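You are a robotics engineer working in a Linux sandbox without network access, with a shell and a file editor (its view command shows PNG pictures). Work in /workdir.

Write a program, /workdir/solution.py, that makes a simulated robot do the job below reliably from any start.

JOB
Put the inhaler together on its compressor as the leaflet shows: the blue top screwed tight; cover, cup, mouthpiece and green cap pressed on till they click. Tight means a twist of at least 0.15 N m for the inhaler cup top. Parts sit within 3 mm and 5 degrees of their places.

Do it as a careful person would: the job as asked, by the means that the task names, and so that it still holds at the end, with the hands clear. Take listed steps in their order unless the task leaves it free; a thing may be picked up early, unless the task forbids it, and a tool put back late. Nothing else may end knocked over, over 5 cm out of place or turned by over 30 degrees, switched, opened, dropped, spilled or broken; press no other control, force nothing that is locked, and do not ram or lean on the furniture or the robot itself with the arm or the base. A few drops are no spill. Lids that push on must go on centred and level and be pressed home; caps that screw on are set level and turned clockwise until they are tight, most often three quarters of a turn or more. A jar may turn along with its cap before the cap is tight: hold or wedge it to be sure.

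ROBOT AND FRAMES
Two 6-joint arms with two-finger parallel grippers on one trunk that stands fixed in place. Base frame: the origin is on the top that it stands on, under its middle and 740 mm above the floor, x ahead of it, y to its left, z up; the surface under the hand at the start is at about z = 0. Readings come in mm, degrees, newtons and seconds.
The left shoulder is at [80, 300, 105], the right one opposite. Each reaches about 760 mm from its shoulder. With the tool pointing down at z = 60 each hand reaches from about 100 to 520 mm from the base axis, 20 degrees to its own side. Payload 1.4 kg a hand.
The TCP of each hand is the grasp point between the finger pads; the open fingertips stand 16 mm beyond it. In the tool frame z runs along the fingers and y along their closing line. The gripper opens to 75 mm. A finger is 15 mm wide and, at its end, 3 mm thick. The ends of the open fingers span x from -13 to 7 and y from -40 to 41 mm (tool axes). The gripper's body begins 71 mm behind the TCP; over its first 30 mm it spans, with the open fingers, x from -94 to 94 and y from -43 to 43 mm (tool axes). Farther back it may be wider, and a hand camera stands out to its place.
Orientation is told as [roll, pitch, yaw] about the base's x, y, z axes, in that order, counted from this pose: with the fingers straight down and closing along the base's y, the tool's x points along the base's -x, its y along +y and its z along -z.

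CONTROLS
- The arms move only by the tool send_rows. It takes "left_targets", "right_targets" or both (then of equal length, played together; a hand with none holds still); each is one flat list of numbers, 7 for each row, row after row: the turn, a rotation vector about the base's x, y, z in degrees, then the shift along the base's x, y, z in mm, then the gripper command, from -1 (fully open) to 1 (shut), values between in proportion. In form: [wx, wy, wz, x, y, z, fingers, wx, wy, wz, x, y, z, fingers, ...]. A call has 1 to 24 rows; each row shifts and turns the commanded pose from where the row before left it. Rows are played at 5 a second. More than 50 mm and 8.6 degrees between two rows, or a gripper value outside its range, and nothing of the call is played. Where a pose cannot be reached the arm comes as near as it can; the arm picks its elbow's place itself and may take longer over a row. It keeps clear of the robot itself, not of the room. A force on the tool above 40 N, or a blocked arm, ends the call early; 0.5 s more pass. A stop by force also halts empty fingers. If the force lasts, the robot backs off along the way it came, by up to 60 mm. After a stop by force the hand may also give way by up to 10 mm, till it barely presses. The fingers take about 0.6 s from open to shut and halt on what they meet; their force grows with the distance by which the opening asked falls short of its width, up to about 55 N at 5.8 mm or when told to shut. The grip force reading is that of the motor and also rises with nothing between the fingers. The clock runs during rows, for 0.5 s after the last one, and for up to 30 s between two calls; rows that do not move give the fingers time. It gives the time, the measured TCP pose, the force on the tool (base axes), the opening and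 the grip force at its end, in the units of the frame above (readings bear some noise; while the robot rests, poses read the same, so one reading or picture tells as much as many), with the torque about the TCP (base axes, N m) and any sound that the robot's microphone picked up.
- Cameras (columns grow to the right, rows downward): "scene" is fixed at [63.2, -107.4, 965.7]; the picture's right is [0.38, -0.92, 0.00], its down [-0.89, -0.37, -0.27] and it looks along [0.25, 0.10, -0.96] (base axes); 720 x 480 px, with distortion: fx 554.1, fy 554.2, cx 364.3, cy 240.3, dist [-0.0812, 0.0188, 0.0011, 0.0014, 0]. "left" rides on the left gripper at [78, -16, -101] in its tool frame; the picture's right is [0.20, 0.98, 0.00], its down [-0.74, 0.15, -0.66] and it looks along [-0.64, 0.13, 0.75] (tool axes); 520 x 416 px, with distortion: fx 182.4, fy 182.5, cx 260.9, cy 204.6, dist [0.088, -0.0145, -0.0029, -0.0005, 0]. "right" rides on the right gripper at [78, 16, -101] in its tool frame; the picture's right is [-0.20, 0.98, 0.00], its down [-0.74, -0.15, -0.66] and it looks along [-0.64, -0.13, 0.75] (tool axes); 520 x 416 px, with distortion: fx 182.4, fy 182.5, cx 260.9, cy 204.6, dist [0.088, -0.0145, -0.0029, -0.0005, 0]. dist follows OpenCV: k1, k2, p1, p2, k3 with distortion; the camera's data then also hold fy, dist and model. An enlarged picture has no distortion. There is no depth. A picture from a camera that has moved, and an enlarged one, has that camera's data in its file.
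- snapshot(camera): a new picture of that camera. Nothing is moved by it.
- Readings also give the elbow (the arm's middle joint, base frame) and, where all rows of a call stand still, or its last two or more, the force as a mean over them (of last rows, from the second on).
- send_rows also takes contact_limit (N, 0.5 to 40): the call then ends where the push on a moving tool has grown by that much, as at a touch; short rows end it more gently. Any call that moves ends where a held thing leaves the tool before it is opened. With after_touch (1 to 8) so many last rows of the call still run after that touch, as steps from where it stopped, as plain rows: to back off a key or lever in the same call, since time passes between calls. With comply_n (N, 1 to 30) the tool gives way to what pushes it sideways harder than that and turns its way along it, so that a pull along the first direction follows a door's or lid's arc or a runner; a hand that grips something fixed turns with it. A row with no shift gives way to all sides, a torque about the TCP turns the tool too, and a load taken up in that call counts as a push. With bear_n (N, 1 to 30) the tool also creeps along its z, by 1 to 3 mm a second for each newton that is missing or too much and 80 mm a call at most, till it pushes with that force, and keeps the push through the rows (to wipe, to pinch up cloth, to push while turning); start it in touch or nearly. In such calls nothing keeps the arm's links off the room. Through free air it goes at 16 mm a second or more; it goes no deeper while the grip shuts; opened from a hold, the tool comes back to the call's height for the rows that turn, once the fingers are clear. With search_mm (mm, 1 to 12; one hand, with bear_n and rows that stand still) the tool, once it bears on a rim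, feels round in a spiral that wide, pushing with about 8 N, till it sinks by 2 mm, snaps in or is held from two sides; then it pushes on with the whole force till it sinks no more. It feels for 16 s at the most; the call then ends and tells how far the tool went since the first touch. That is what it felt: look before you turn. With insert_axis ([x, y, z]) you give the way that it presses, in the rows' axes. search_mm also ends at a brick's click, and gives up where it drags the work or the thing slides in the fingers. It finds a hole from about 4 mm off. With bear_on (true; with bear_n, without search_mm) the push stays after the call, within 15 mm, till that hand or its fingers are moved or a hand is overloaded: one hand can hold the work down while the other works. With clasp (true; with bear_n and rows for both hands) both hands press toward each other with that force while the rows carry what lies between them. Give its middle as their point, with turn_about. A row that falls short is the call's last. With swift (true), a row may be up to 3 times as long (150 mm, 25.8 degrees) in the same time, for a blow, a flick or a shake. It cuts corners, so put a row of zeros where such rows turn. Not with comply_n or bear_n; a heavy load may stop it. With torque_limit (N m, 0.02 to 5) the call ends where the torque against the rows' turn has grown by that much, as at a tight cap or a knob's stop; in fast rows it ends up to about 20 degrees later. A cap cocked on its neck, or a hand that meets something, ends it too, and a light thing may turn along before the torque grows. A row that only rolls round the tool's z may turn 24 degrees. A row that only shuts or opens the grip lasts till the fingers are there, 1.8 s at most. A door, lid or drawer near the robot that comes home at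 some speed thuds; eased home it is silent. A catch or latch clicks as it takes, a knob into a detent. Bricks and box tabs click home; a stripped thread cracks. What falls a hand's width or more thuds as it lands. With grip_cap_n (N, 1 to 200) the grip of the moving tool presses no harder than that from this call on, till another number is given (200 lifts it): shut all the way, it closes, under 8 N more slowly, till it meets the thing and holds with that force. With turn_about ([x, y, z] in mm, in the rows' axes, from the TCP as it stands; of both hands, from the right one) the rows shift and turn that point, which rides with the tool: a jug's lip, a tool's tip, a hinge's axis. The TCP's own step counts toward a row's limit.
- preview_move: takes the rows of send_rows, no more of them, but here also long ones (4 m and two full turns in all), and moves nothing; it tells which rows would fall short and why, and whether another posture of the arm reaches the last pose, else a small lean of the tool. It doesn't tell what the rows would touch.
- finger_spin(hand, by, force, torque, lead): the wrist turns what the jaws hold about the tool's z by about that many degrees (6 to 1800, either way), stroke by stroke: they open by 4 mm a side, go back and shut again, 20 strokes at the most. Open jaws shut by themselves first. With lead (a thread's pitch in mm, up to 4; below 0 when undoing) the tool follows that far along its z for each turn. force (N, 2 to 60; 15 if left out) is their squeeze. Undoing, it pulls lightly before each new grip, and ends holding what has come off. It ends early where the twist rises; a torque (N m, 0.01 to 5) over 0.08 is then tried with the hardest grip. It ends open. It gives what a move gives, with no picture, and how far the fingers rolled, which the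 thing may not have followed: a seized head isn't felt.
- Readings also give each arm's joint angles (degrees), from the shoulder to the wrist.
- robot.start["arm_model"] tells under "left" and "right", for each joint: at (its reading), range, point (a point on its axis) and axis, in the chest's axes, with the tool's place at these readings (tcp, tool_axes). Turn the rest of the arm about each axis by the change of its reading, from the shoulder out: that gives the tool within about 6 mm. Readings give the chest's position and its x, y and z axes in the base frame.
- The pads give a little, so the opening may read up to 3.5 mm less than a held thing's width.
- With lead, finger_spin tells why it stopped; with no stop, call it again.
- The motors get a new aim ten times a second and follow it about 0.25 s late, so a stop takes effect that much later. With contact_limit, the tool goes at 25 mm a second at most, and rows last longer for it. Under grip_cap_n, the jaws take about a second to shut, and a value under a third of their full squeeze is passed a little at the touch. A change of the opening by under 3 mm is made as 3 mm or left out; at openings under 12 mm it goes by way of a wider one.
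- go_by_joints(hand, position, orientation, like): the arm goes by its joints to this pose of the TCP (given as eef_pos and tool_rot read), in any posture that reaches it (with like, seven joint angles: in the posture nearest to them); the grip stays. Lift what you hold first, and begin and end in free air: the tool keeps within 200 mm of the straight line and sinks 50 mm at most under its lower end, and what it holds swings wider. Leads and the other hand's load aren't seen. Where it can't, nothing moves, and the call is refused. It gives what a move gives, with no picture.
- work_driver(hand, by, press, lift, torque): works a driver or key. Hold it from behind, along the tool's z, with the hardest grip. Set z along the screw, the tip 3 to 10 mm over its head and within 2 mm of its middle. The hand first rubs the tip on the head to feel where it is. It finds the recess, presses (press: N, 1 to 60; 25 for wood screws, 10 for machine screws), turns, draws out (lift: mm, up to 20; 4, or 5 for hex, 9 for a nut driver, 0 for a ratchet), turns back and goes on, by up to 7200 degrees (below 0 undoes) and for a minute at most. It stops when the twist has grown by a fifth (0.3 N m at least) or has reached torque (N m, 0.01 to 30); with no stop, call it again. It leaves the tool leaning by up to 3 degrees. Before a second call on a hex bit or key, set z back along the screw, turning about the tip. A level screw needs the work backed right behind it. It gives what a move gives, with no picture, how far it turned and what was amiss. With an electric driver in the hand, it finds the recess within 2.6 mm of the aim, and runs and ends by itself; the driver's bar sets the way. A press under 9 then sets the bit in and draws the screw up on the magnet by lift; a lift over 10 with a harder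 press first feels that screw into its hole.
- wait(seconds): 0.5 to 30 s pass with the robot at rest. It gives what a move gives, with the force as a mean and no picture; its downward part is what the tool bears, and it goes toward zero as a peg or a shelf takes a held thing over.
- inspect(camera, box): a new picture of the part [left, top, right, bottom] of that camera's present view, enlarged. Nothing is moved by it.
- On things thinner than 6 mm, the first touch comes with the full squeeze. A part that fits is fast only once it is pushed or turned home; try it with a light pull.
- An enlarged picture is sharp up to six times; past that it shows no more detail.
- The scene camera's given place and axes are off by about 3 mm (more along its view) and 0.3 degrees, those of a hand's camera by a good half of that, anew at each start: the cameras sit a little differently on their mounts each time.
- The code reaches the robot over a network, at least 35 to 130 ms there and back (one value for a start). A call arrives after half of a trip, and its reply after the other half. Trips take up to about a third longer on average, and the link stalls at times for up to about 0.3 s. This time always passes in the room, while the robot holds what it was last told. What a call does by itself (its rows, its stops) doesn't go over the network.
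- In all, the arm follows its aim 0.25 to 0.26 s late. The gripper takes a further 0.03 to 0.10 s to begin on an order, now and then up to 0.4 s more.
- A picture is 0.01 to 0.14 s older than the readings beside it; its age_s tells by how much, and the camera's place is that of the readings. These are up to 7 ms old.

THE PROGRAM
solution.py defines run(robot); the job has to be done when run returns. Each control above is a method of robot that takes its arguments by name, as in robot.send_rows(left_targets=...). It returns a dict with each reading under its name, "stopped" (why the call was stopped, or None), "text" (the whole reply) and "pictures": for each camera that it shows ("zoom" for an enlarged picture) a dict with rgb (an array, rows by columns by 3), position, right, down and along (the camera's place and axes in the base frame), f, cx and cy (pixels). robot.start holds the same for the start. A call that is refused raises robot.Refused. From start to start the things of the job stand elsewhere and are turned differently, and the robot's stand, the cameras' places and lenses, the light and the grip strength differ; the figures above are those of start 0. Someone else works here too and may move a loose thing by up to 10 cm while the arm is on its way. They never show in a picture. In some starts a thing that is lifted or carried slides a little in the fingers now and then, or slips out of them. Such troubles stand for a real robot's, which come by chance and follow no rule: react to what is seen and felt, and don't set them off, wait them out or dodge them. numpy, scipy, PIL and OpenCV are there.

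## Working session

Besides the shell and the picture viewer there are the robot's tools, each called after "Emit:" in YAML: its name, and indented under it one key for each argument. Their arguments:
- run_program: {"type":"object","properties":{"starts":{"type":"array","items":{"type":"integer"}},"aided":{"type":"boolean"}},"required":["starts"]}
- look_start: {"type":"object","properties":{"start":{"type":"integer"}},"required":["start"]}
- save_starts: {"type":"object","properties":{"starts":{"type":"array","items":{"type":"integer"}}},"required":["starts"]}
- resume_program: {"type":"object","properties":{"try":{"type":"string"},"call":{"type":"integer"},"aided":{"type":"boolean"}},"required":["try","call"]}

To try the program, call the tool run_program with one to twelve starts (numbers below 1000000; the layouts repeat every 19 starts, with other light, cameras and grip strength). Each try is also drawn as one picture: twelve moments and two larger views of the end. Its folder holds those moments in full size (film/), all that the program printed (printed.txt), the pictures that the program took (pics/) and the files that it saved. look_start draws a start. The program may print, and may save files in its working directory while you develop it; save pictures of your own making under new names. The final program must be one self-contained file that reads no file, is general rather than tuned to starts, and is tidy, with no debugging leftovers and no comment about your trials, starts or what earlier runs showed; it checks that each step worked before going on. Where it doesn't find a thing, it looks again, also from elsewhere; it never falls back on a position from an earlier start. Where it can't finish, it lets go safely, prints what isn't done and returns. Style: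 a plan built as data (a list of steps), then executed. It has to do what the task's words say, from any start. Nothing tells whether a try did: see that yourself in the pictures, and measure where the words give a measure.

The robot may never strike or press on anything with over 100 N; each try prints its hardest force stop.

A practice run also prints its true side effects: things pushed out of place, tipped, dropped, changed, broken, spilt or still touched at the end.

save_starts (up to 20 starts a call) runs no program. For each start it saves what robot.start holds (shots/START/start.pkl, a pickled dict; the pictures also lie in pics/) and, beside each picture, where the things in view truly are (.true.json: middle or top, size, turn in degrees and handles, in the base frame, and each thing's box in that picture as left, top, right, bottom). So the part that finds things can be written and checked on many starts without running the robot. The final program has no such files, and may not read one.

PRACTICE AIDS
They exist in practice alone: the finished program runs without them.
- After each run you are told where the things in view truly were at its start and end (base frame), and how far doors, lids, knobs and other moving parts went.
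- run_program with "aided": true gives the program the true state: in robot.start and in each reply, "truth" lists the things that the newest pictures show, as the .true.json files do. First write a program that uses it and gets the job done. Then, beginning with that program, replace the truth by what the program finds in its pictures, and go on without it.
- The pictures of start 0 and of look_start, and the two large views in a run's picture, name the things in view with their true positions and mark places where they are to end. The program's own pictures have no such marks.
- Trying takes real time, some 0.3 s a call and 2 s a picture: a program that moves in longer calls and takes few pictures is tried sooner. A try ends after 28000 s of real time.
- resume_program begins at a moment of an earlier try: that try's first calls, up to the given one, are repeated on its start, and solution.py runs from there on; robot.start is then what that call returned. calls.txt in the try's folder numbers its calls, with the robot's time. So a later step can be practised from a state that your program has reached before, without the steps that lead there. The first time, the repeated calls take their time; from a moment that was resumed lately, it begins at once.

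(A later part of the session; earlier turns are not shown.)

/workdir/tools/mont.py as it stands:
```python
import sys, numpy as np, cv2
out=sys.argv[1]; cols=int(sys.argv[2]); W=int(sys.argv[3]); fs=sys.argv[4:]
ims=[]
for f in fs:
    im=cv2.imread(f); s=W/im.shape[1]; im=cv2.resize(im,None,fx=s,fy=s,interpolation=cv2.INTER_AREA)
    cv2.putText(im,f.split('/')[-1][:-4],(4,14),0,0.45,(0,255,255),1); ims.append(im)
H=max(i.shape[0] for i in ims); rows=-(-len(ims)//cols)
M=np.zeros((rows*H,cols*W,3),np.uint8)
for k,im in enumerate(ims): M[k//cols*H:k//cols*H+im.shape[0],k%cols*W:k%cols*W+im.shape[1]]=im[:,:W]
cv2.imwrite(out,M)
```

```bash
cd /workdir/runs && awk '$0 ~ /DONE top/ {p=1} p' 022_start30/log.txt | grep -v -E "wide|close|above" | cut -c1-175 | head -120
```

```text
[ 594.7] DONE top real 770
[ 594.7] plan mouthpiece right via [302.9 -90.   22.4] tilt 90 w 28.9 alpha -80 h 9 q [ 38  27  92  55  81 -29] [ 38  10 115  44  93  38] 14.8s
[ 627.0]  recognise mouthpiece 0.85 [344.8 -81.1  22.3] tilt 90 dir -112 1.5s ov122 mouthpiece true [364.0, -89.0, 21.0] yaw -25.0 tilt 90 z [2.0, 39.0]
[ 636.4]   atpick [ 0.1 -0.1  0.1] F [-1.2 -0.7  1.6]
[ 641.1]   grip mouthpiece sup 0.58/0.57 n 224 [-0.  -0.   0.2] [0.3 0.4 0.3] op 28.2 22.9 ov123
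[ 648.6]   grip mouthpiece sup 0.55/0.54 n 223 [-0. -0.  0.] [ 0.1 -0.1  0. ] op 28.2 22.4 ov125
[ 655.3] plan mouthpiece right via [ 296.2 -106.2   22.4] tilt 90 w 28.9 alpha -100 h 6 q [33 26 96 63 82 32] [ 27  12 115  50  80  71] 9.1s
[ 667.3]  recognise mouthpiece 0.93 [279.3 -90.   22.5] tilt 90 dir -180 1.8s ov127 mouthpiece true [282.0, -108.0, 20.0] yaw -90.0 tilt 90 z [2.0, 38.0]
[ 676.5]   atpick [ 0.2  0.5 -0.1] F [1.6 1.  0.2]
[ 681.1]   grip mouthpiece sup 0.65/0.65 n 240 [ 0.7  0.7 -0.4] [0.1 0.6 0.3] op 28.2 22.0 ov128
[ 686.7]   grip mouthpiece sup 0.65/0.65 n 235 [ 0. -0. -0.] [-0.1  0.1  0.1] op 28.2 22.1 ov130
[ 693.5] plan mouthpiece right final w 28.9 alpha 90 h 2 q [ 48  20 103  65  91 -87] [ 74  36  98 -46 142   0] 9.8s
[ 713.1]  recognise mouthpiece 0.78 [278.3 -88.4  21.5] tilt 91 dir 135 1.3s ov132 mouthpiece true [268.0, -102.0, 20.0] yaw -135.0 tilt 90 z [2.0, 38.0]
[ 717.5]   atpick [-0.   0.7 -0.2] F [ 0.2 -0.3  2.3]
[ 722.2]   grip mouthpiece sup 0.47/0.47 n 207 [-0.9 -0.1  0.2] [-1.2  1.6  0.3] op 27.5 22.9 ov133
[ 734.5]   grip mouthpiece sup 0.54/0.54 n 83 [-1.1 -0.1  0. ] [ 0.1  0.5 -0.5] op 27.5 22.2 
[ 734.5] seat mouthpiece miss [-3.8  1.4 69.3] tilt 1.1 yaw 105.1 ERR -0.5 -0.2 1.0 truetilt 3 trueyaw 104.0
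[ 748.0]   trim [ 0.2 -0.1 -0.1] F [ 0.4  1.1 -0.5]
[ 748.0]   grip mouthpiece sup 0.52/0.51 n 124 [ 0.5 -0.3  0.5] [-0.4 -1.  -0.2] op 27.5 22.3 
[ 748.0] seat mouthpiece miss [ 2.  -0.8 21.3] tilt 2.1 yaw 103.9 ERR -1.1 -0.1 0.6 truetilt 4 trueyaw 102.0
[ 764.2]   trim [-0.2  0.1 -1. ] F [ 0.2 -1.2  0.2]
[ 764.2]   grip mouthpiece sup 0.46/0.45 n 129 [0.2 0.  0.9] [ 0.9 -2.1 -0.2] op 27.5 22.6 
[ 764.2] seat mouthpiece miss [ 1.2  0.9 19.1] tilt 4.0 yaw 103.7 ERR -1.2 -0.0 0.8 truetilt 4 trueyaw 103.0
[ 777.8]   trim [-0.1 -0.1 -1.6] F [-0.4 -0.8  0.1]
[ 777.8]   grip mouthpiece sup 0.48/0.45 n 128 [-0.3 -0.1 -0.7] [-1.1  2.2  0.2] op 27.5 22.6 
[ 777.8] seat mouthpiece miss [-0.1 -0.9 18.6] tilt 1.8 yaw 105.3 ERR -1.4 -0.6 0.5 truetilt 0 trueyaw 104.0
[ 788.9]   trim [0.1 0.1 0.3] F [-0.1  0.8  0.8]
[ 788.9]   grip mouthpiece sup 0.49/0.49 n 127 [ 0.   0.  -0.1] [0. 0. 0.] op 27.5 22.9 
[ 788.9] seat mouthpiece miss [ 1.4  0.1 20.1] tilt 0.2 yaw 105.1 ERR -1.6 -0.5 0.0 truetilt 2 trueyaw 104.0
[ 795.1]   trim [-0.3  0.1  0.5] F [-0.8  0.9 -0.3]
[ 797.5]   push dip [-0.1  0.1 14.6] F [-1.4 -5.4  3. ] op 27.5
[ 801.3]   push stir [-0.6 -1.2  3.9] F [-2.  -2.1  1. ] op 27.5
[ 803.3]   push line [-0.6 -1.8  3.6] F [-1.2 -0.5  2.9] op 27.5
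[ 807.1] onseat mouthpiece 0.41 [-1.1 -0.6  4. ] tilt 1.4 yaw 104.5 ov157 mouthpiece true [352.0, 234.0, 168.0] yaw -174.0 tilt 1 z [144.0, 192.0]
[ 807.1] turn mouthpiece right True sweep 104 w 28.9 alpha 70 h 33 q [ 48  45  48  38  33 -35] [ 74  46  45  40 150  39] 0.8s
[ 807.1]  route 3 2.9s
[ 819.6] onseat mouthpiece 0.47 [-0.1  0.4  4.5] tilt 1.7 yaw 104.4 ov161 mouthpiece true [352.0, 234.0, 168.0] yaw -174.0 tilt 1 z [144.0, 192.0]
[ 834.6]   atpick [ 0.1 -0.  -0.8] F [ 1.4  0.2 -0.5]
[ 848.4]   push line [-2.8 -0.2  6.7] F [-1.2 -9.5 -0.6] op 26.8
[ 848.4]   grip mouthpiece sup 0.51/0.51 n 97 [-2.   0.6  0.7] [-0.6  1.4  0.2] op 26.8 20.8 
[ 848.4] seat mouthpiece miss [ 1.2 -0.3  6.2] tilt 1.0 yaw 1.4 ERR 0.8 -0.2 0.9 truetilt 2 trueyaw -1.0
[ 851.1]   push line [-0.  -0.4  6.6] F [-0.6 -9.5 -0.5] op 26.8
[ 851.1]   grip mouthpiece sup 0.52/0.51 n 98 [-0.   0.   0.1] [0.  0.3 0.1] op 26.8 23.3 
[ 851.1] seat mouthpiece miss [ 1.  -0.3  6.3] tilt 1.6 yaw 0.3 ERR 0.8 -0.5 0.8 truetilt 2 trueyaw -2.0
[ 854.1]   push line [ 1.4 -0.7  7.5] F [0.1 7.9 5. ] op 26.8
[ 855.6]   push 6 [ 0.8 -0.1  4.5] F [ 0.9 -4.5  1.7] op 26.6
[ 857.0]   push 9 [-0.1  0.7  3.1] F [ 0.2 -2.1  6. ] op 26.6
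[ 858.4]   push 12 [-1.   0.1  1. ] F [ 0.3 -5.1  7.3] op 26.6
[ 859.8]   push 15 [-1.7 -0.1 -0.6] F [ 0.6 -3.  10.8] op 26.6
[ 861.2]   push 18 [-1.5  0.2 -2.2] F [ 1.6  0.5 16. ] op 26.6
[ 862.6]    >> send_rows None snap
[ 862.6]   push 21 [-2.7 -0.4 -7.7] F [ 1.  -3.2 15.9] op 26.4
[ 864.4]   push 27 [-0.3 -0.7  1. ] F [ 0.5  3.4 -0.1] op 26.4
[ 868.3] onseat mouthpiece 0.55 [ 0.1 -0.3  0.3] tilt 0.8 yaw -4.8 ov171 mouthpiece true [372.0, 211.0, 164.0] yaw 78.0 tilt 1 z [140.0, 187.0]
[ 868.3] SETBACK the mouthpiece isn't home
[ 868.3] mouthpiece: the mouthpiece isn't home; trying again
[ 872.4] turn mouthpiece right True sweep -5 w 28.9 alpha 60 h 40 q [ 71  46  40  47 134  34] [ 70  41  49  39 130  29] 1.2s
[ 876.4] onseat mouthpiece 0.52 [ 0.9 -0.3 -0.2] tilt 0.6 yaw -4.5 ov175 mouthpiece true [372.0, 211.0, 164.0] yaw 78.0 tilt 1 z [140.0, 187.0]
[ 880.2]   atpick [-0.2 -0.3 -0. ] F [-3.  -8.5 -3.3]
[ 885.8]   push line [0.1 0.  0.8] F [0.2 8.4 3.4] op 27.1
[ 885.8]   grip mouthpiece sup 0.52/0.51 n 122 [-0.2 -0.5  1.2] [-0.2 -0.7 -0.3] op 27.1 21.8 
[ 885.8] seat mouthpiece miss [1.4 0.2 0.1] tilt 0.9 yaw -0.1 ERR 0.1 -0.6 0.3 truetilt 1 trueyaw -1.0
[ 888.4]   push line [0.1 0.3 0.6] F [1.6 7.3 3.5] op 27.1
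[ 889.8]   push 6 [-1.   0.6 -2. ] F [1.1 1.4 5.3] op 27.1
[ 891.2]   push 9 [-2.   0.6 -2.9] F [ 1.9  5.2 10.9] op 27.1
[ 892.6]   push 12 [-2.7 -0.1 -5.1] F [-0.6 -1.3  7.1] op 27.1
[ 894.0]   push 15 [-3.4 -0.2 -6.3] F [ 0.6  2.8 12.4] op 27.1
[ 895.4]   push 18 [-4.  -0.6 -9.1] F [ 0.5  2.1 14.7] op 27.1
[ 896.8]   push 21 [ -5.5  -1.5 -15.4] F [-0.4  0.4 16.6] op 27.1
[ 900.7]   push stir [ -5.8  -1.4 -15.8] F [-0.4 -0.1 17.3] op 27.1
[ 902.1]   push 24 [ -6.6  -2.  -17.9] F [ 0.  -0.2 18.8] op 27.1
[ 905.9]   push stir [ -7.4  -2.3 -19.9] F [ 0.1  2.7 19.9] op 27.1
[ 907.3]   push 27 [ -7.7  -2.2 -22.1] F [-0.5  1.2 21.7] op 27.1
[ 910.1]   push 27 [-1.9 -0.6 -7.7] F [1.4 7.3 0.7] op 27.1
[ 913.9] onseat mouthpiece 0.58 [-0.8 -0.2 -0.4] tilt 0.4 yaw 28.0 ov182 mouthpiece true [372.0, 213.0, 164.0] yaw 83.0 tilt 0 z [141.0, 187.0]
[ 913.9] SETBACK the mouthpiece isn't home
[ 913.9] mouthpiece: the mouthpiece isn't home; trying again
[ 924.5] turn mouthpiece right True sweep 28 w 28.9 alpha 60 h 40 q [ 63  29  72  18 102   6] [ 70  41  51  37 130  28] 0.9s
[ 929.1] onseat mouthpiece 0.38 [-0.5 -0.5  0.1] tilt 0.4 yaw 29.2 ov186 mouthpiece true [372.0, 213.0, 164.0] yaw 83.0 tilt 0 z [141.0, 187.0]
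[ 946.2]   atpick [ 0.9 -0.9  2.2] F [-0.6 -0.7  1.7]
[ 954.2]   push line [-5.4 -0.7  0.7] F [-2.2 -9.   0.3] op 27.5
[ 954.2]   grip mouthpiece sup 0.48/0.54 n 162 [-1.2 -0.   1.6] [1.4 1.2 2.6] op 27.5 21.2 
[ 954.2] seat mouthpiece miss [0.3 0.1 0.4] tilt 1.4 yaw -0.9 ERR 4.7 4.7 0.9 truetilt 2 trueyaw -23.0
[ 956.8]   push line [ 0.2 -0.8  2.1] F [1.6 7.  4. ] op 27.5
[ 958.2]   push 6 [-0.9 -0.5 -0.3] F [1.7 4.2 6.4] op 27.5
[ 959.6]   push 9 [-1.3 -0.3 -1.6] F [0.7 3.1 9.2] op 27.5
[ 961.0]   push 12 [-1.9 -1.4 -3.7] F [ 0.7  1.5 11.3] op 27.5
[ 962.4]   push 15 [-2.6 -1.9 -5.2] F [ 1.3  2.3 13.4] op 27.5
[ 963.8]   push 18 [-4.2 -1.9 -6.9] F [-0.6 -0.1 13.7] op 27.5
[ 965.2]   push 21 [ -6.2  -3.7 -11. ] F [-0.3 -1.4 16. ] op 27.5
[ 969.0]   push stir [ -6.4  -5.2 -13.2] F [-1.4 -0.9 15.9] op 27.3
[ 970.4]   push 24 [ -7.2  -5.4 -14.7] F [ 1.4  1.5 19.9] op 27.3
[ 972.7]    >> send_rows stopped in row 8 (right hand): the held thing left the tool; the commanded pose is now the measured one None
[ 973.5] SETBACK the right arm stopped: stopped in row 8 (right hand): the held thing left the tool
[ 973.5] mouthpiece: the right arm stopped: stopped in row 8 (right hand): the held thing left the tool; the commanded pose is now the measured one; trying again
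[ 978.5] onseat mouthpiece 0.79 [-0.   0.1  0.2] tilt 0.7 yaw -165.0 ov193 mouthpiece true [369.0, 205.0, 164.0] yaw 57.0 tilt 0 z [141.0, 187.0]
[ 988.0] turn mouthpiece right False sweep 15 w 28.9 alpha 60 h 44 q [ 67  32  65  24 115  15] [ 70  41  50  38 130  28] 1.0s
[ 992.8] onseat mouthpiece 0.36 [ 0.1 -0.2  0. ] tilt 0.5 yaw -161.7 ov197 mouthpiece true [369.0, 205.0, 164.0] yaw 57.0 tilt 0 z [141.0, 187.0]
[1009.6]   atpick [-1.5  3.5  4.1] F [-0.8 -1.6  0.3]
[1016.4]   push line [ 0.4 -1.8  1.5] F [-2.9 -9.   0. ] op 20.7
[1016.4]   grip mouthpiece sup 0.32/0.32 n 223 [ 2.4  4.2 -1.8] [-2.4  2.3 -0.6] op 20.7 20.8 ov199
[1016.4] seat mouthpiece miss [ 0.2  0.1 -0.1] tilt 1.0 yaw -174.5 ERR -24.0 22.4 0.1 truetilt 1 trueyaw -40.0
[1021.6] onseat mouthpiece 0.32 [-0.1 -0.1  0.1] tilt 0.2 yaw -173.4 ov205 mouthpiece true [366.0, 202.0, 164.0] yaw 43.0 tilt 1 z [141.0, 187.0]
[1021.6] SETBACK no way to take hold of the mouthpiece on its seat
[1021.6] mouthpiece: no way to take hold of the mouthpiece on its seat; trying again
[1028.6] SETBACK no way to take hold of the mouthpiece on its seat
[1028.6] mouthpiece: no way to take hold of the mouthpiece on its seat; trying again
[1031.9] SETBACK no way to take hold of the mouthpiece on its seat
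[1031.9] mouthpiece: no way to take hold of the mouthpiece on its seat; trying again
[1035.4] SETBACK no way to take hold of the mouthpiece on its seat
[1035.4] mouthpiece: no way to take hold of the mouthpiece on its seat; trying again
[1038.9] SETBACK no way to take hold of the mouthpiece on its seat
[1038.9] mouthpiece: no way to take hold of the mouthpiece on its seat; trying again
[1042.1] SETBACK the mouthpiece could not be fitted
[1042.1] Stopped: the mouthpiece could not be fitted.
[1053.0] Not fitted: mouthpiece, cap
```

```bash
cd /workdir/runs/022_start30 && python ../../tools/mont.py /tmp/m.png 4 400 ov157.jpg ov161.jpg ov171.jpg ov175.jpg ov182.jpg ov186.jpg ov193.jpg ov197.jpg; cd ..; for s in 22 38 26 29; do echo "== $s"; awk '$0 ~ /DONE top/ {p=1} p' 022_start$s/log.txt | grep -E "plan m|turn|onseat m|seat mouth|DONE m|snap" | sed -e 's/mouthpiece//g' -e 's/true \[.*\] yaw/TRUE/' -e 's/ tilt [0-9]* z.*//' | cut -c1-120; done
```

```text
== 22
[ 861.3] plan  right via [353.8 106.2  22.4] tilt 90 w 28.9 alpha 100 h 2 q [ -4  27  92  57  78 -24] [ 51  44  64  65 1
[ 908.3] plan  right final w 28.9 alpha -60 h 12 q [ 47  42  70  57  60 -86] [ -1   0 126  49  30  98] 1.5s
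[ 954.0] seat  miss [-0.7  4.2 27.2] tilt 1.4 yaw -14.6 ERR 0.5 -0.7 -0.2 truetilt 2 trueyaw -15.0
[ 960.5] seat  miss [-1.9  0.7 21.3] tilt 0.6 yaw -15.0 ERR 0.6 -0.1 -0.5 truetilt 0 trueyaw -15.0
[ 965.2] seat  miss [-0.8  0.2 20.5] tilt 0.8 yaw -14.9 ERR 0.3 -0.7 0.2 truetilt 1 trueyaw -15.0
[ 979.2] onseat  0.56 [-0.1  0.2  5.6] tilt 1.3 yaw -15.5 ov176  TRUE -110.0
[ 979.2] turn  right True sweep -16 w 28.9 alpha 20 h 21 q [ 32   5  90  71 101  37] [31  4 91 68 96 21] 1.5s
[ 990.5] onseat  0.53 [ 0.5 -0.1  5.6] tilt 0.8 yaw -15.7 ov180  TRUE -110.0
[1003.3] seat  miss [0.3 0.  5.9] tilt 0.9 yaw -0.7 ERR 0.4 0.5 0.2 truetilt 1 trueyaw -1.0
[1013.4]    >> send_rows None snap
[1018.9] onseat  0.53 [ 0.4  0.1 -0.3] tilt 0.2 yaw -0.6 ov188  TRUE -94.0
[1018.9] DONE  real 1329
[1083.0]    >> send_rows None snap
== 38
[ 710.5] plan  left final w 28.9 alpha 50 h 39 q [ 62  45  66  37 130  50] [ 25  23  71  60  45 -52] 7.7s
[ 739.8] seat  miss [-2.1 -0.8 30.8] tilt 1.1 yaw 94.0 ERR 2.2 -0.9 -0.4 truetilt 1 trueyaw 94.0
[ 756.1] seat  miss [-0.4  2.1 21.6] tilt 0.9 yaw 90.5 ERR 1.8 -0.7 -0.3 truetilt 1 trueyaw 90.0
[ 765.3] seat  miss [-0.8  1.2 20. ] tilt 0.6 yaw 90.4 ERR 1.6 -0.9 0.1 truetilt 0 trueyaw 90.0
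[ 779.4] seat  miss [-0.5  1.5 20.2] tilt 0.7 yaw 90.5 ERR 1.3 -0.6 0.4 truetilt 0 trueyaw 90.0
[ 783.8] seat  miss [-1.3  0.8 20.9] tilt 0.3 yaw 90.4 ERR 1.9 -0.3 -0.1 truetilt 0 trueyaw 90.0
[ 794.8] onseat  0.57 [ 0.5 -0.2 11. ] tilt 1.0 yaw 89.9 ov155  TRUE 180.0
[ 794.8] turn  left False sweep 30 w 28.9 alpha 40 h 44 q [ 33  17  75  52  71 -19] [ 29  30  55  75  54 -52] 1.2s
[ 801.8] onseat  0.49 [ 0.3 -0.1 11.1] tilt 0.9 yaw 89.6 ov159  TRUE 180.0
[ 812.3] seat  miss [ 0.1 -0.5 12.4] tilt 2.2 yaw 60.7 ERR 0.3 -0.7 -0.1 truetilt 2 trueyaw 61.0
[ 817.5] onseat  0.59 [ 0.1 -0.3 12.5] tilt 2.2 yaw 60.8 ov166  TRUE 151.0
[ 817.5] turn  left True sweep 61 w 28.9 alpha 70 h 6 q [ 56  32  72  67 158  83] [ 40  -3 127 -13  98   7] 2.0s
[ 829.5] onseat  0.47 [-0.  -0.8 12.8] tilt 2.0 yaw 61.0 ov170  TRUE 151.0
[ 847.5] seat  miss [-4.1  3.4 17.2] tilt 4.5 yaw 2.3 ERR -1.8 0.9 -1.0 truetilt 2 trueyaw -1.0
[ 850.4] seat  miss [-3.4  0.5 20.9] tilt 2.3 yaw -1.5 ERR 0.2 -0.7 0.1 truetilt 2 trueyaw -3.0
[ 853.1] seat  miss [-2.5  3.4 16.6] tilt 3.3 yaw 0.8 ERR -0.6 -0.6 -0.5 truetilt 2 trueyaw -1.0
[ 863.5]    >> send_rows None snap
[ 869.0] onseat  0.43 [-0.1  0.4  0.1] tilt 1.1 yaw -0.1 ov183  TRUE 89.0
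[ 869.0] DONE  real 1201
[ 937.6]    >> send_rows None snap
== 26
[ 686.1] plan  right final w 28.9 alpha -70 h 10 q [  31   15  109   69   73 -112] [19 35 87 60 20 89] 17.8s
[ 736.4] SETBACK the right arm fell short t: 735.6 | left_eef_pos: [128.8, 488.8, 150.7] | left_tool_rot: [-0.1, -10.1, 
[ 739.9] plan  right final w 28.9 alpha -70 h 10 q [ 18  76  13 117  13 106] [19 35 87 59 20 90] 2.5s
[ 746.5] SETBACK the right arm fell short t: 745.7 | left_eef_pos: [128.3, 488.9, 150.8] | left_tool_rot: [-0.1, -10.1, 
[ 750.1] plan  right final w 28.9 alpha -70 h 10 q [ 18  75  13 117  14 106] [19 35 87 59 20 90] 2.2s
[ 756.8] SETBACK the right arm fell short t: 756.0 | left_eef_pos: [128.5, 489.0, 151.0] | left_tool_rot: [-0.1, -10.1, 
[ 760.3] plan  right via [252.8 -90.   22.4] tilt 90 w 28.9 alpha -70 h 10 q [ 18  75  13 118  14 106] [ 49  -2 128  39 
[ 798.1] SETBACK the right arm fell short t: 797.2 | left_eef_pos: [128.2, 489.1, 151.5] | left_tool_rot: [-0.1, -10.2, 
[ 798.1] plan  right final w 28.9 alpha -70 h 10 q [ 47  -5 122  12 104  45] [19 35 87 59 20 90] 1.2s
[ 820.8] SETBACK the right arm fell short t: 820.0 | left_eef_pos: [128.2, 489.2, 151.6] | left_tool_rot: [-0.1, -10.2, 
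[ 824.4] plan  right final w 28.9 alpha -70 h 10 q [ 18  75  13 117  13 107] [19 35 87 59 20 90] 3.5s
[ 831.1] SETBACK the right arm fell short t: 830.3 | left_eef_pos: [128.1, 489.4, 151.6] | left_tool_rot: [-0.1, -10.2, 
[ 834.5] plan  right final w 28.9 alpha -70 h 10 q [ 18  75  13 117  13 106] [19 35 87 59 20 90] 1.9s
[ 841.1] SETBACK the right arm fell short t: 840.3 | left_eef_pos: [128.5, 489.7, 151.9] | left_tool_rot: [-0.1, -10.3, 
[ 844.5] plan  right via [252.8 -90.   22.4] tilt 90 w 28.9 alpha -70 h 10 q [ 18  75  13 118  13 107] [ 49  -2 128  39 
[ 882.0] plan  right final w 28.9 alpha -70 h 10 q [ 46  -5 127  34 100  38] [19 35 87 59 20 90] 1.3s
[ 919.4] SETBACK the right arm fell short t: 918.6 | left_eef_pos: [128.6, 490.5, 152.9] | left_tool_rot: [-0.1, -10.5, 
[ 939.1] onseat  none ov129  TRUE -102.0
[ 939.1] plan  right final w 28.9 alpha -60 h 12 q [ 58  17 107  51 121  62] [20 33 83 64 30 91] 1.9s
[ 976.6] seat  miss [ 0.4  0.5 27.1] tilt 4.3 yaw 1.1 ERR -0.0 -0.9 -0.8 truetilt 4 trueyaw 1.0
[ 985.2] seat  miss [-1.1  0.1 22.8] tilt 0.4 yaw 0.1 ERR -0.0 -0.3 -0.3 truetilt 1 trueyaw 0.0
[ 999.4] onseat  0.54 [-0.3  0.2  5. ] tilt 1.0 yaw -0.1 ov145  TRUE -86.0
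[ 999.4] turn  right True sweep -0 w 28.9 alpha 30 h 38 q [ 46  23  65  66 103  24] [ 46  23  65  66 103  24] 1.6s
[1012.0] onseat  0.46 [0.9 0.3 4.5] tilt 1.0 yaw 0.1 ov149  TRUE -86.0
[1021.3] seat  miss [0.8 0.3 4.8] tilt 1.6 yaw -0.2 ERR 1.5 -0.5 0.1 truetilt 1 trueyaw -1.0
[1032.8]    >> send_rows None snap
[1038.5] onseat  0.44 [ 0.5  0.4 -0.3] tilt 1.2 yaw -0.3 ov156  TRUE -87.0
[1038.5] DONE  real 1445
[1168.9]    >> send_rows None snap
== 29
[ 767.1] plan  right via [ 340.  -212.8   22.4] tilt 90 w 28.9 alpha 130 h 0 q [ 26  -9 142   6  99  -1] [  4   0 129  4
[ 825.9] plan  right via [ 296.2 -136.2   22.4] tilt 90 w 28.9 alpha -100 h 6 q [  6   1 128  44  81  94] [ 23   8 120  
[ 868.7] plan  right final w 28.9 alpha -60 h 10 q [ 48   2 125  49 121  91] [19 32 85 67 31 82] 1.9s
[ 896.7] seat  miss [-3.2  1.4 30.3] tilt 1.4 yaw -14.3 ERR 0.6 -0.0 -0.0 truetilt 1 trueyaw -14.0
[ 911.9] seat  miss [-1.   0.6 22.6] tilt 1.0 yaw -14.5 ERR 0.6 -0.3 -0.7 truetilt 1 trueyaw -14.0
[ 915.2] seat  miss [-1.2  0.4 20.8] tilt 1.6 yaw -14.4 ERR 0.7 -0.2 -0.4 truetilt 2 trueyaw -14.0
[ 924.1] seat  miss [-1.5  1.6 21.1] tilt 0.5 yaw -15.1 ERR 0.5 -0.2 0.2 truetilt 0 trueyaw -15.0
[ 934.3] seat  miss [-1.7  0.6 21.4] tilt 0.8 yaw -14.9 ERR 0.2 0.6 -0.7 truetilt 1 trueyaw -15.0
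[ 955.4] onseat  0.50 [-0.3 -0.1  5.1] tilt 1.7 yaw -15.3 ov176  TRUE -69.0
[ 955.4] turn  right True sweep -15 w 28.9 alpha 20 h 20 q [43 28 59 71 93  5] [ 43  28  59  71  88 -10] 2.2s
[ 968.0] onseat  0.46 [0.7 0.3 4.8] tilt 1.3 yaw -15.2 ov180  TRUE -69.0
[ 983.5] seat  miss [0.7 0.4 5.1] tilt 0.9 yaw -0.6 ERR 0.7 0.0 -0.7 truetilt 1 trueyaw -1.0
[ 996.0]    >> send_rows None snap
[1001.7] onseat  0.55 [ 0.5  0.4 -0.7] tilt 0.1 yaw -0.6 ov187  TRUE -55.0
[1001.7] DONE  real 1292
[1130.6]    >> send_rows None snap
```

View /tmp/m.png

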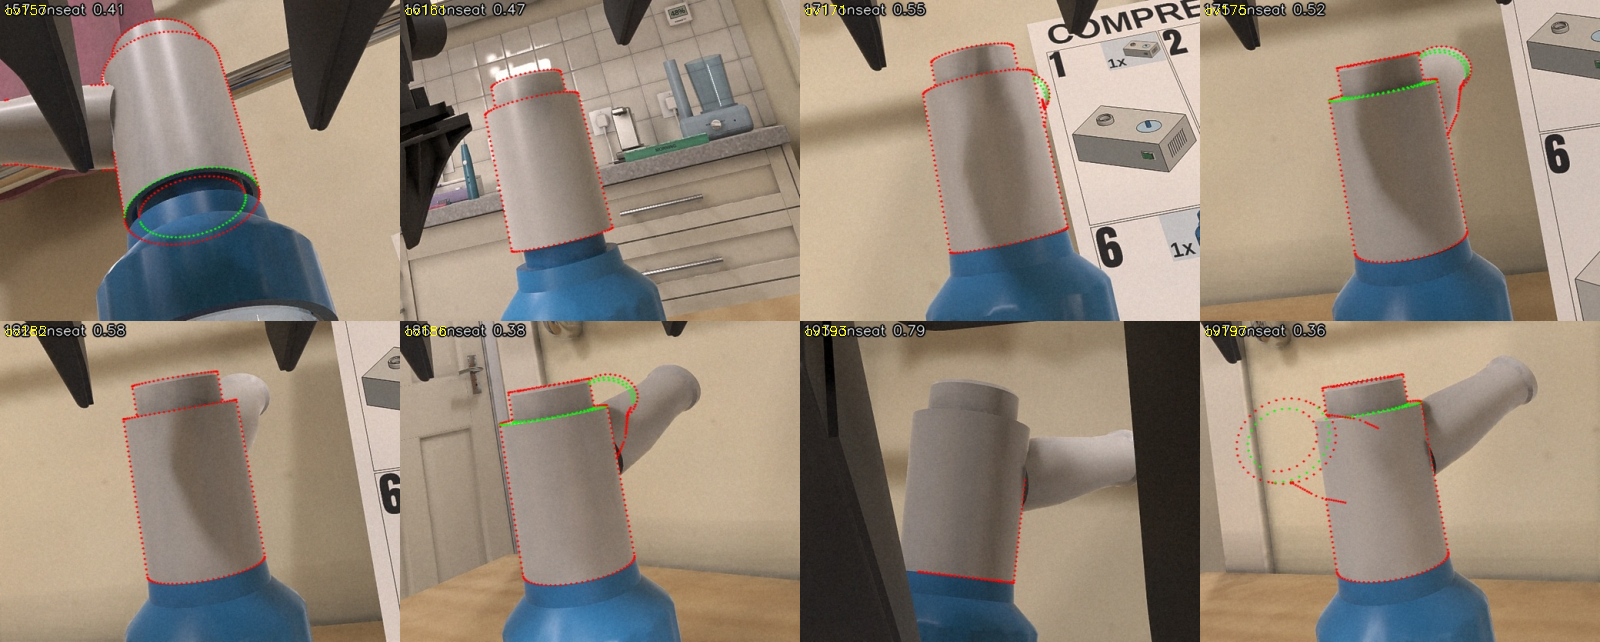

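```bash
cd /workdir/runs && awk '$1>=715 && $1<=760' 022_start26/trace.txt | cut -c1-160; grep -m1 "fell short" 022_start26/log.txt | tr '|' '\n' | grep -E "right|rows|short" ; grep -E "^\[ *7[1-3][0-9]" 022_start26/log.txt | grep -v SETB | cut -c1-200; sed -n 1,3p 022_start26/calls.txt | cut -c1-200; grep -E " 7(2[0-9]|3[0-9])\." 022_start26/calls.txt | cut -c1-200
```

```text
 715.4 r play2/fingers/grasp          lag  -0.00  -0.12   0.31   0.17   0.23   0.16 | moved  -0.03   0.04  -0.02   0.23   0.07   0.09 | slack   0.35   1.06   0.
 716.2 r play2/fingers/grasp          lag  -0.00  -0.12   0.31   0.17   0.23   0.16 | moved   0.00   0.00   0.00   0.00   0.00   0.00 | slack   0.35   1.06   0.
 718.7 r play2/follow/go              lag  -0.07   1.33   0.78  -0.72   0.20   0.04 | moved  -0.10  -1.18  -4.28   5.55   0.04  -0.03 | slack   0.35   1.06   0.
 735.6 r play2/follow/go              lag  -0.19  -2.13  -0.74  -2.07   0.20  -0.69 | moved -12.11  38.30   0.92 -167.28 -58.68  -5.82 | slack   0.35   1.10   0
 737.7 l play2/fingers/recover        lag  -0.16   0.08   0.09   0.10  -0.10  -0.12 | moved  -0.14  -0.02   0.01   0.00  -0.01  -0.04 | slack   0.24   1.02   0.
 739.9 r play2/follow/go              lag  -0.08   2.17  -0.91  -1.80  -0.01   0.55 | moved  -0.10  -3.91   0.39   3.30  -0.17   0.74 | slack   0.35   1.10   0.
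 745.7 r play2/follow/go              lag  -0.05  -1.97  -0.07  -1.93  -0.03  -1.28 | moved  -0.04   4.29  -1.48  -3.46  -0.17   0.34 | slack   0.35   1.16   0.
 747.9 l play2/fingers/recover        lag   0.00   0.11   0.07   0.10  -0.09  -0.05 | moved   0.03   0.01  -0.01  -0.00   0.00   0.02 | slack   0.24   1.02   0.
 750.1 r play2/follow/go              lag  -0.01   1.69  -0.65  -0.68  -0.04  -0.13 | moved  -0.04  -4.46   0.68   4.52  -0.06  -0.19 | slack   0.35   1.16   0.
 756.0 r play2/follow/go              lag  -0.16  -2.02  -0.64  -1.99  -0.05  -1.65 | moved   0.28   4.61   0.33  -4.88  -0.01   0.35 | slack   0.35   1.22   0.
 758.1 l play2/fingers/recover        lag  -0.11   0.04   0.08   0.16  -0.11  -0.16 | moved  -0.08  -0.06   0.00   0.06  -0.01  -0.08 | slack   0.24   1.02   0.
[ 736.4] SETBACK the right arm fell short t: 735.6 
 right_eef_pos: [496.2, 16.3, 136.3] 
 right_tool_rot: [-98.9, 49.4, 178.9] 
 right_contact_force: [-0.2, -0.9, 5.2] 
 right_mean force: [-0.84, -1.31, 4.36] 
 right_ft_torque: [-0.38, -0.07, 0.06] 
 right_opening: 27.2 
 right_finger_force: 23.4 
 right_joint angles: [19.8, 53.6, 0.0, 103.9, -89.9, 15.3, -118.1] 
 right_elbow: [278.9, -221.0, 261.9] 
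 right joints allow a turn about the tool's z of: [230.0, 0.0] 
[ 713.6]   atpick [-0.1  0.  -1.4] F [ 0.  -1.5 -0.1]
[ 718.7]   grip mouthpiece sup 0.15/0.40 n 225 [ 0.7 -2.7  2.5] [  1.5 -24.5   1.2] op 28.0 26.1 ov127
[ 718.7]  route 2 4.9s
[ 736.4] mouthpiece: the right arm fell short; trying again
[ 739.9] plan mouthpiece right final w 28.9 alpha -70 h 10 q [ 18  76  13 117  13 106] [19 35 87 59 20 90] 2.5s
1 0.8 s go_by_joints
2 6.2 s send_rows
3 7.0 s go_by_joints
411 728.0 s send_rows
412 733.4 s send_rows
413 735.6 s send_rows
414 736.4 s go_by_joints
415 737.7 s send_rows
416 739.9 s send_rows
```

```bash
cd /workdir/runs && awk '/DONE cover/ {p=1} /DONE cup/ {p=0} p' 022_start22/log.txt | grep -v -E "wide|above" | cut -c1-190 | head -60;  awk '$1>=235 && $1<=268' 022_start22/trace.txt | cut -c1-150
```

```text
[ 178.7] DONE cover real 211
[ 178.7] plan cup left via [257.   97.   26.9] tilt 90 w 37.8 alpha 110 h 5 q [ 63  15 108  38  87  -5] [ 42   8 116  58  67 -97] 11.4s
[ 194.0]  recognise cup 0.64 [212.3 -48.1  25.7] tilt 90 dir -66 1.4s ov050 cup true [212.0, -50.0, 27.0] yaw -156.0 tilt 90 z [5.0, 49.0]
[ 200.9]   atpick [0.3 0.6 1.1] F [-0.4  0.6 -0.9]
[ 205.9]   grip cup sup 0.56/0.55 n 207 [0.6 0.9 0.2] [0.2 0.1 0.9] op 36.9 22.7 ov051
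[ 213.2]   grip cup sup 0.35/0.35 n 207 [-0.  0. -0.] [-0.   0.  -0.1] op 36.9 23.2 ov053
[ 219.9] plan cup left final w 37.8 alpha 60 h 35 q [ 73  24 107  66 113 -62] [ 70  35  75  42 142  51] 1.1s
[ 226.1]  recognise cup 0.78 [242.9  80.4  26.8] tilt 90 dir -135 0.8s ov055 cup true [244.0, 78.0, 27.0] yaw 135.0 tilt 90 z [5.0, 50.0]
[ 238.9]   atpick [ 0.2 -0.3 -0.1] F [ 0.2 -0.6 -0.2]
[ 244.2]   grip cup sup 0.56/0.56 n 182 [-1.5  0.3  0.7] [ 0.4 -0.3 -1.1] op 36.6 21.5 ov056
[ 255.6]   grip cup sup 0.20/0.35 n 112 [-17.5   0.3  21.3] [  0.1 -30.1  -0.1] op 36.0 20.9 ov058
[ 255.6]   close l ok sup 0.75 n 175 [0.4 0.2 0.7] [-0.1  0.4  0.1] err [ 1.2  0.5  0.4 -1.5  3.   3.8 -7.2  3.3 -2.4] ov059 ov060
[ 255.6] seat cup miss [24.  -1.5 34.9] tilt 30.1  ERR -0.9 0.7 -0.7 truetilt 34
[ 255.6] SETBACK out of the left arm's reach
[ 255.6] cup: out of the left arm's reach; trying again
[ 257.7] plan cup left final w 37.8 alpha 60 h 35 q [ 74  33 105 -47 160  -5] [ 69  34  74  42 142  51] 0.8s
[ 262.9] SETBACK the left arm fell short t: 262.1 | left_eef_pos: [339.8, -117.8, 130.7] | left_tool_rot: [2.5, -31.0, -3.3] | left_contact_force: [-1.7, 3.3, 8.8] | left_mean force: [-0.8, 
[ 262.9] cup: the left arm fell short; trying again
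[ 262.9] SETBACK out of the left arm's reach
[ 264.0] plan cup left final w 37.8 alpha 60 h 35 q [ 68  32  79  34 145  47] [ 69  34  74  42 142  51] 0.7s
[ 267.4] SETBACK the left arm fell short t: 266.6 | left_eef_pos: [337.5, -118.0, 130.6] | left_tool_rot: [2.9, -30.9, -3.7] | left_contact_force: [-1.0, 6.3, 8.2] | left_mean force: [-1.81,
[ 267.4] cup: the left arm fell short; trying again
[ 267.4] SETBACK out of the left arm's reach
[ 268.8] plan cup left via [223.   63.   26.9] tilt 90 w 37.8 alpha 60 h 35 q [ 69  32  79  35 146  47] [ 24  18 114  60  59  63] 12.1s
[ 268.8]  route 2 4.7s
[ 287.6]    >> send_rows stopped in row 9 (left hand): the held thing left the tool; the commanded pose is now the measured one None
[ 288.3] SETBACK the left arm stopped: stopped in row 9 (left hand): the held thing left the tool
[ 288.3] plan cup left final w 37.8 alpha 60 h 35 q [ 29  14 102  64  75  62] [ 69  34  74  42 142  51] 1.0s
[ 298.5] SETBACK the left arm fell short t: 297.8 | left_eef_pos: [322.2, -116.8, 99.9] | left_tool_rot: [5.3, -24.9, -5.5] | left_contact_force: [-0.5, 0.5, 0.2] | left_mean force: [0.06, 0
[ 298.5] cup: the left arm fell short; trying again
[ 298.5] SETBACK the cup isn't in the hand
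[ 298.5]   lost cup op 0.0 want 37.8 ov061 cup true [313.0, 77.0, 27.0] yaw 119.0 tilt 90 z [4.0, 51.0]
[ 300.4] SETBACK out of the left arm's reach
[ 310.9] onseat cup none ov062 cup true [313.0, 77.0, 27.0] yaw 119.0 tilt 90 z [4.0, 51.0]
[ 310.9]  recognise cup 0.73 [312.4  78.8  27.2] tilt 90 dir 29 0.9s ov063 cup true [313.0, 77.0, 27.0] yaw 119.0 tilt 90 z [4.0, 51.0]
[ 310.9] plan cup left final w 37.8 alpha 70 h 26 q [26 33 89 71 70 51] [ 71  32  86  22 150  43] 1.8s
[ 320.6]  recognise cup 0.71 [312.6  78.6  26.5] tilt 90 dir 29 0.8s ov065 cup true [313.0, 77.0, 27.0] yaw 119.0 tilt 90 z [4.0, 51.0]
[ 324.2]   atpick [-0.5  0.  -1.1] F [1.1 0.2 1.6]
[ 329.2]   grip cup sup 0.37/0.38 n 214 [-0.3  0.6 -0.1] [-0.1  1.2  0.1] op 36.3 22.9 ov066
[ 338.1]   grip cup sup 0.50/0.50 n 100 [ 2.1 -0.1  1.2] [ 0.1 -1.3 -0.3] op 36.3 22.5 
[ 338.1]   close l ok sup 0.71 n 151 [-0.7 -0.2  1.1] [-0.1  0.5  0. ] err [ 1.2  0.5  0.4 -2.1  2.9  3.2 -6.4  3.8 -2.7] ov068 ov069
[ 338.1] seat cup miss [ 1.4  4.6 58.2] tilt 2.6  ERR -1.1 -0.2 -0.3 truetilt 3
[ 349.4]   trim [-0.3 -0.2  0.9] F [ 0.5  2.1 -1.5]
[ 349.4]   grip cup sup 0.42/0.43 n 132 [-0.1 -0.1  0.1] [-0.  -0.2  0.1] op 36.3 22.4 
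[ 349.4]   close l ok sup 0.71 n 148 [-0.4  0.2  0.1] [-0.1 -0.1  0. ] err [ 1.1  0.5  0.2 -1.9  2.9  3.2 -6.5  3.3 -3.6] ov071 ov072
[ 349.4] seat cup miss [ 0.8  0.  19.9] tilt 0.6  ERR -0.4 0.1 -0.5 truetilt 1
[ 351.9]   trim [0.1 0.2 1.7] F [-0.6  1.5 -0.6]
[ 351.9]   grip cup sup 0.46/0.46 n 132 [-0.1  0.1  0.1] [ 0.   0.1 -0.1] op 36.3 21.9 
[ 351.9]   close l ok sup 0.71 n 147 [ 0.2  0.4 -0.3] [ 0.  -0.1 -0. ] err [ 1.1  0.5  0.2 -1.8  2.9  3.2 -6.7  3.1 -3.6] ov074 ov075
[ 351.9] seat cup miss [ 0.8  0.3 18.9] tilt 0.3  ERR 0.8 0.2 -0.5 truetilt 1
[ 362.4]   trim [-0.1 -0.4 -1.9] F [ 0.5  0.3 -0.3]
[ 362.4]   grip cup sup 0.47/0.47 n 140 [-0.   0.3  0. ] [-0.1  0.   0.2] op 36.3 22.0 
[ 362.4]   close l ok sup 0.71 n 148 [0.3 0.1 0.1] [ 0.  -0.1  0. ] err [ 1.1  0.5  0.2 -1.8  2.8  3.2 -6.8  3.1 -3.7] ov077 ov078
[ 362.4] seat cup miss [ 0.5 -0.2 15.1] tilt 0.8  ERR 0.7 0.5 -0.3 truetilt 1
[ 365.8]   push dip [-0.2 -0.4  8.8] F [-2.5  4.9  2. ] op 36.3
[ 369.6]   push stir [0.1 0.2 1.4] F [-1.1  1.8  0.5] op 36.3
[ 371.7]   push line [0.7 0.5 1.6] F [ 0.2 -5.3  0. ] op 36.3
[ 373.3]   push line [0.4 0.2 0.4] F [-1.2  1.8  1.4] op 36.3
[ 374.6]   push 6 [-0.6 -0.3 -1.1] F [-1.8  0.3  7.3] op 36.3
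[ 376.0]   push 9 [-1.1 -0.2 -2. ] F [-1.3  0.  11.3] op 36.3
 235.8 l play2/trim/g                 lag   0.05   0.50   0.17  -0.13  -0.03   0.00 | moved   0.03  -0.26  -0.28   0.05  -0.01  -0.01 | slack   0.40  
 237.3 l play2/trim/g                 lag   0.04   0.08  -0.07  -0.28  -0.30   0.06 | moved   0.01   0.04  -0.00   0.02   0.08   0.04 | slack   0.40  
 238.9 l play2/trim/g                 lag  -0.06   0.04  -0.05  -0.19  -0.10   0.00 | moved  -0.08   0.00   0.02   0.13  -0.07  -0.01 | slack   0.40  
 241.4 l play2/fingers/grasp          lag   0.01   0.11   0.12   0.06   0.07   0.03 | moved  -0.01   0.07  -0.04   0.02   0.09   0.01 | slack   0.40  
 242.2 l play2/fingers/grasp          lag   0.02   0.11   0.08   0.09   0.06   0.03 | moved   0.01   0.01  -0.04   0.03  -0.00   0.01 | slack   0.40  
 244.2 l play2/follow/go              lag  -0.06   1.04   1.09  -0.88  -0.02  -0.08 | moved  -0.09  -2.36  -2.75   4.87   0.00  -0.10 | slack   0.40  
 254.8 l play2/follow/go              lag  -0.36  -1.20   1.13   0.41  -1.11  -0.46 | moved  -2.41  13.74 -39.16 -17.98  27.78 112.90 | slack   0.40  
 257.7 r play2/fingers/recover        lag  -0.13   0.08   0.11   0.07  -0.01  -0.02 | moved  -0.12   0.01  -0.01  -0.00  -0.00  -0.02 | slack   0.40  
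 262.1 l play2/follow/go              lag   0.18  -4.89  -0.14  -2.19   4.46  -0.87 | moved  -8.46  18.97 -40.91  34.59 -24.45   4.62 | slack   0.40  
 264.0 r play2/fingers/recover        lag   0.05   0.08   0.11   0.07  -0.01  -0.04 | moved   0.06   0.01  -0.01  -0.00  -0.01  -0.04 | slack   0.40  
 266.6 l play2/follow/go              lag  -0.34  -4.46  -0.99  -1.40   4.57  -0.80 | moved   0.29   0.78  -1.04   1.04  -0.23   0.07 | slack   0.40  
```

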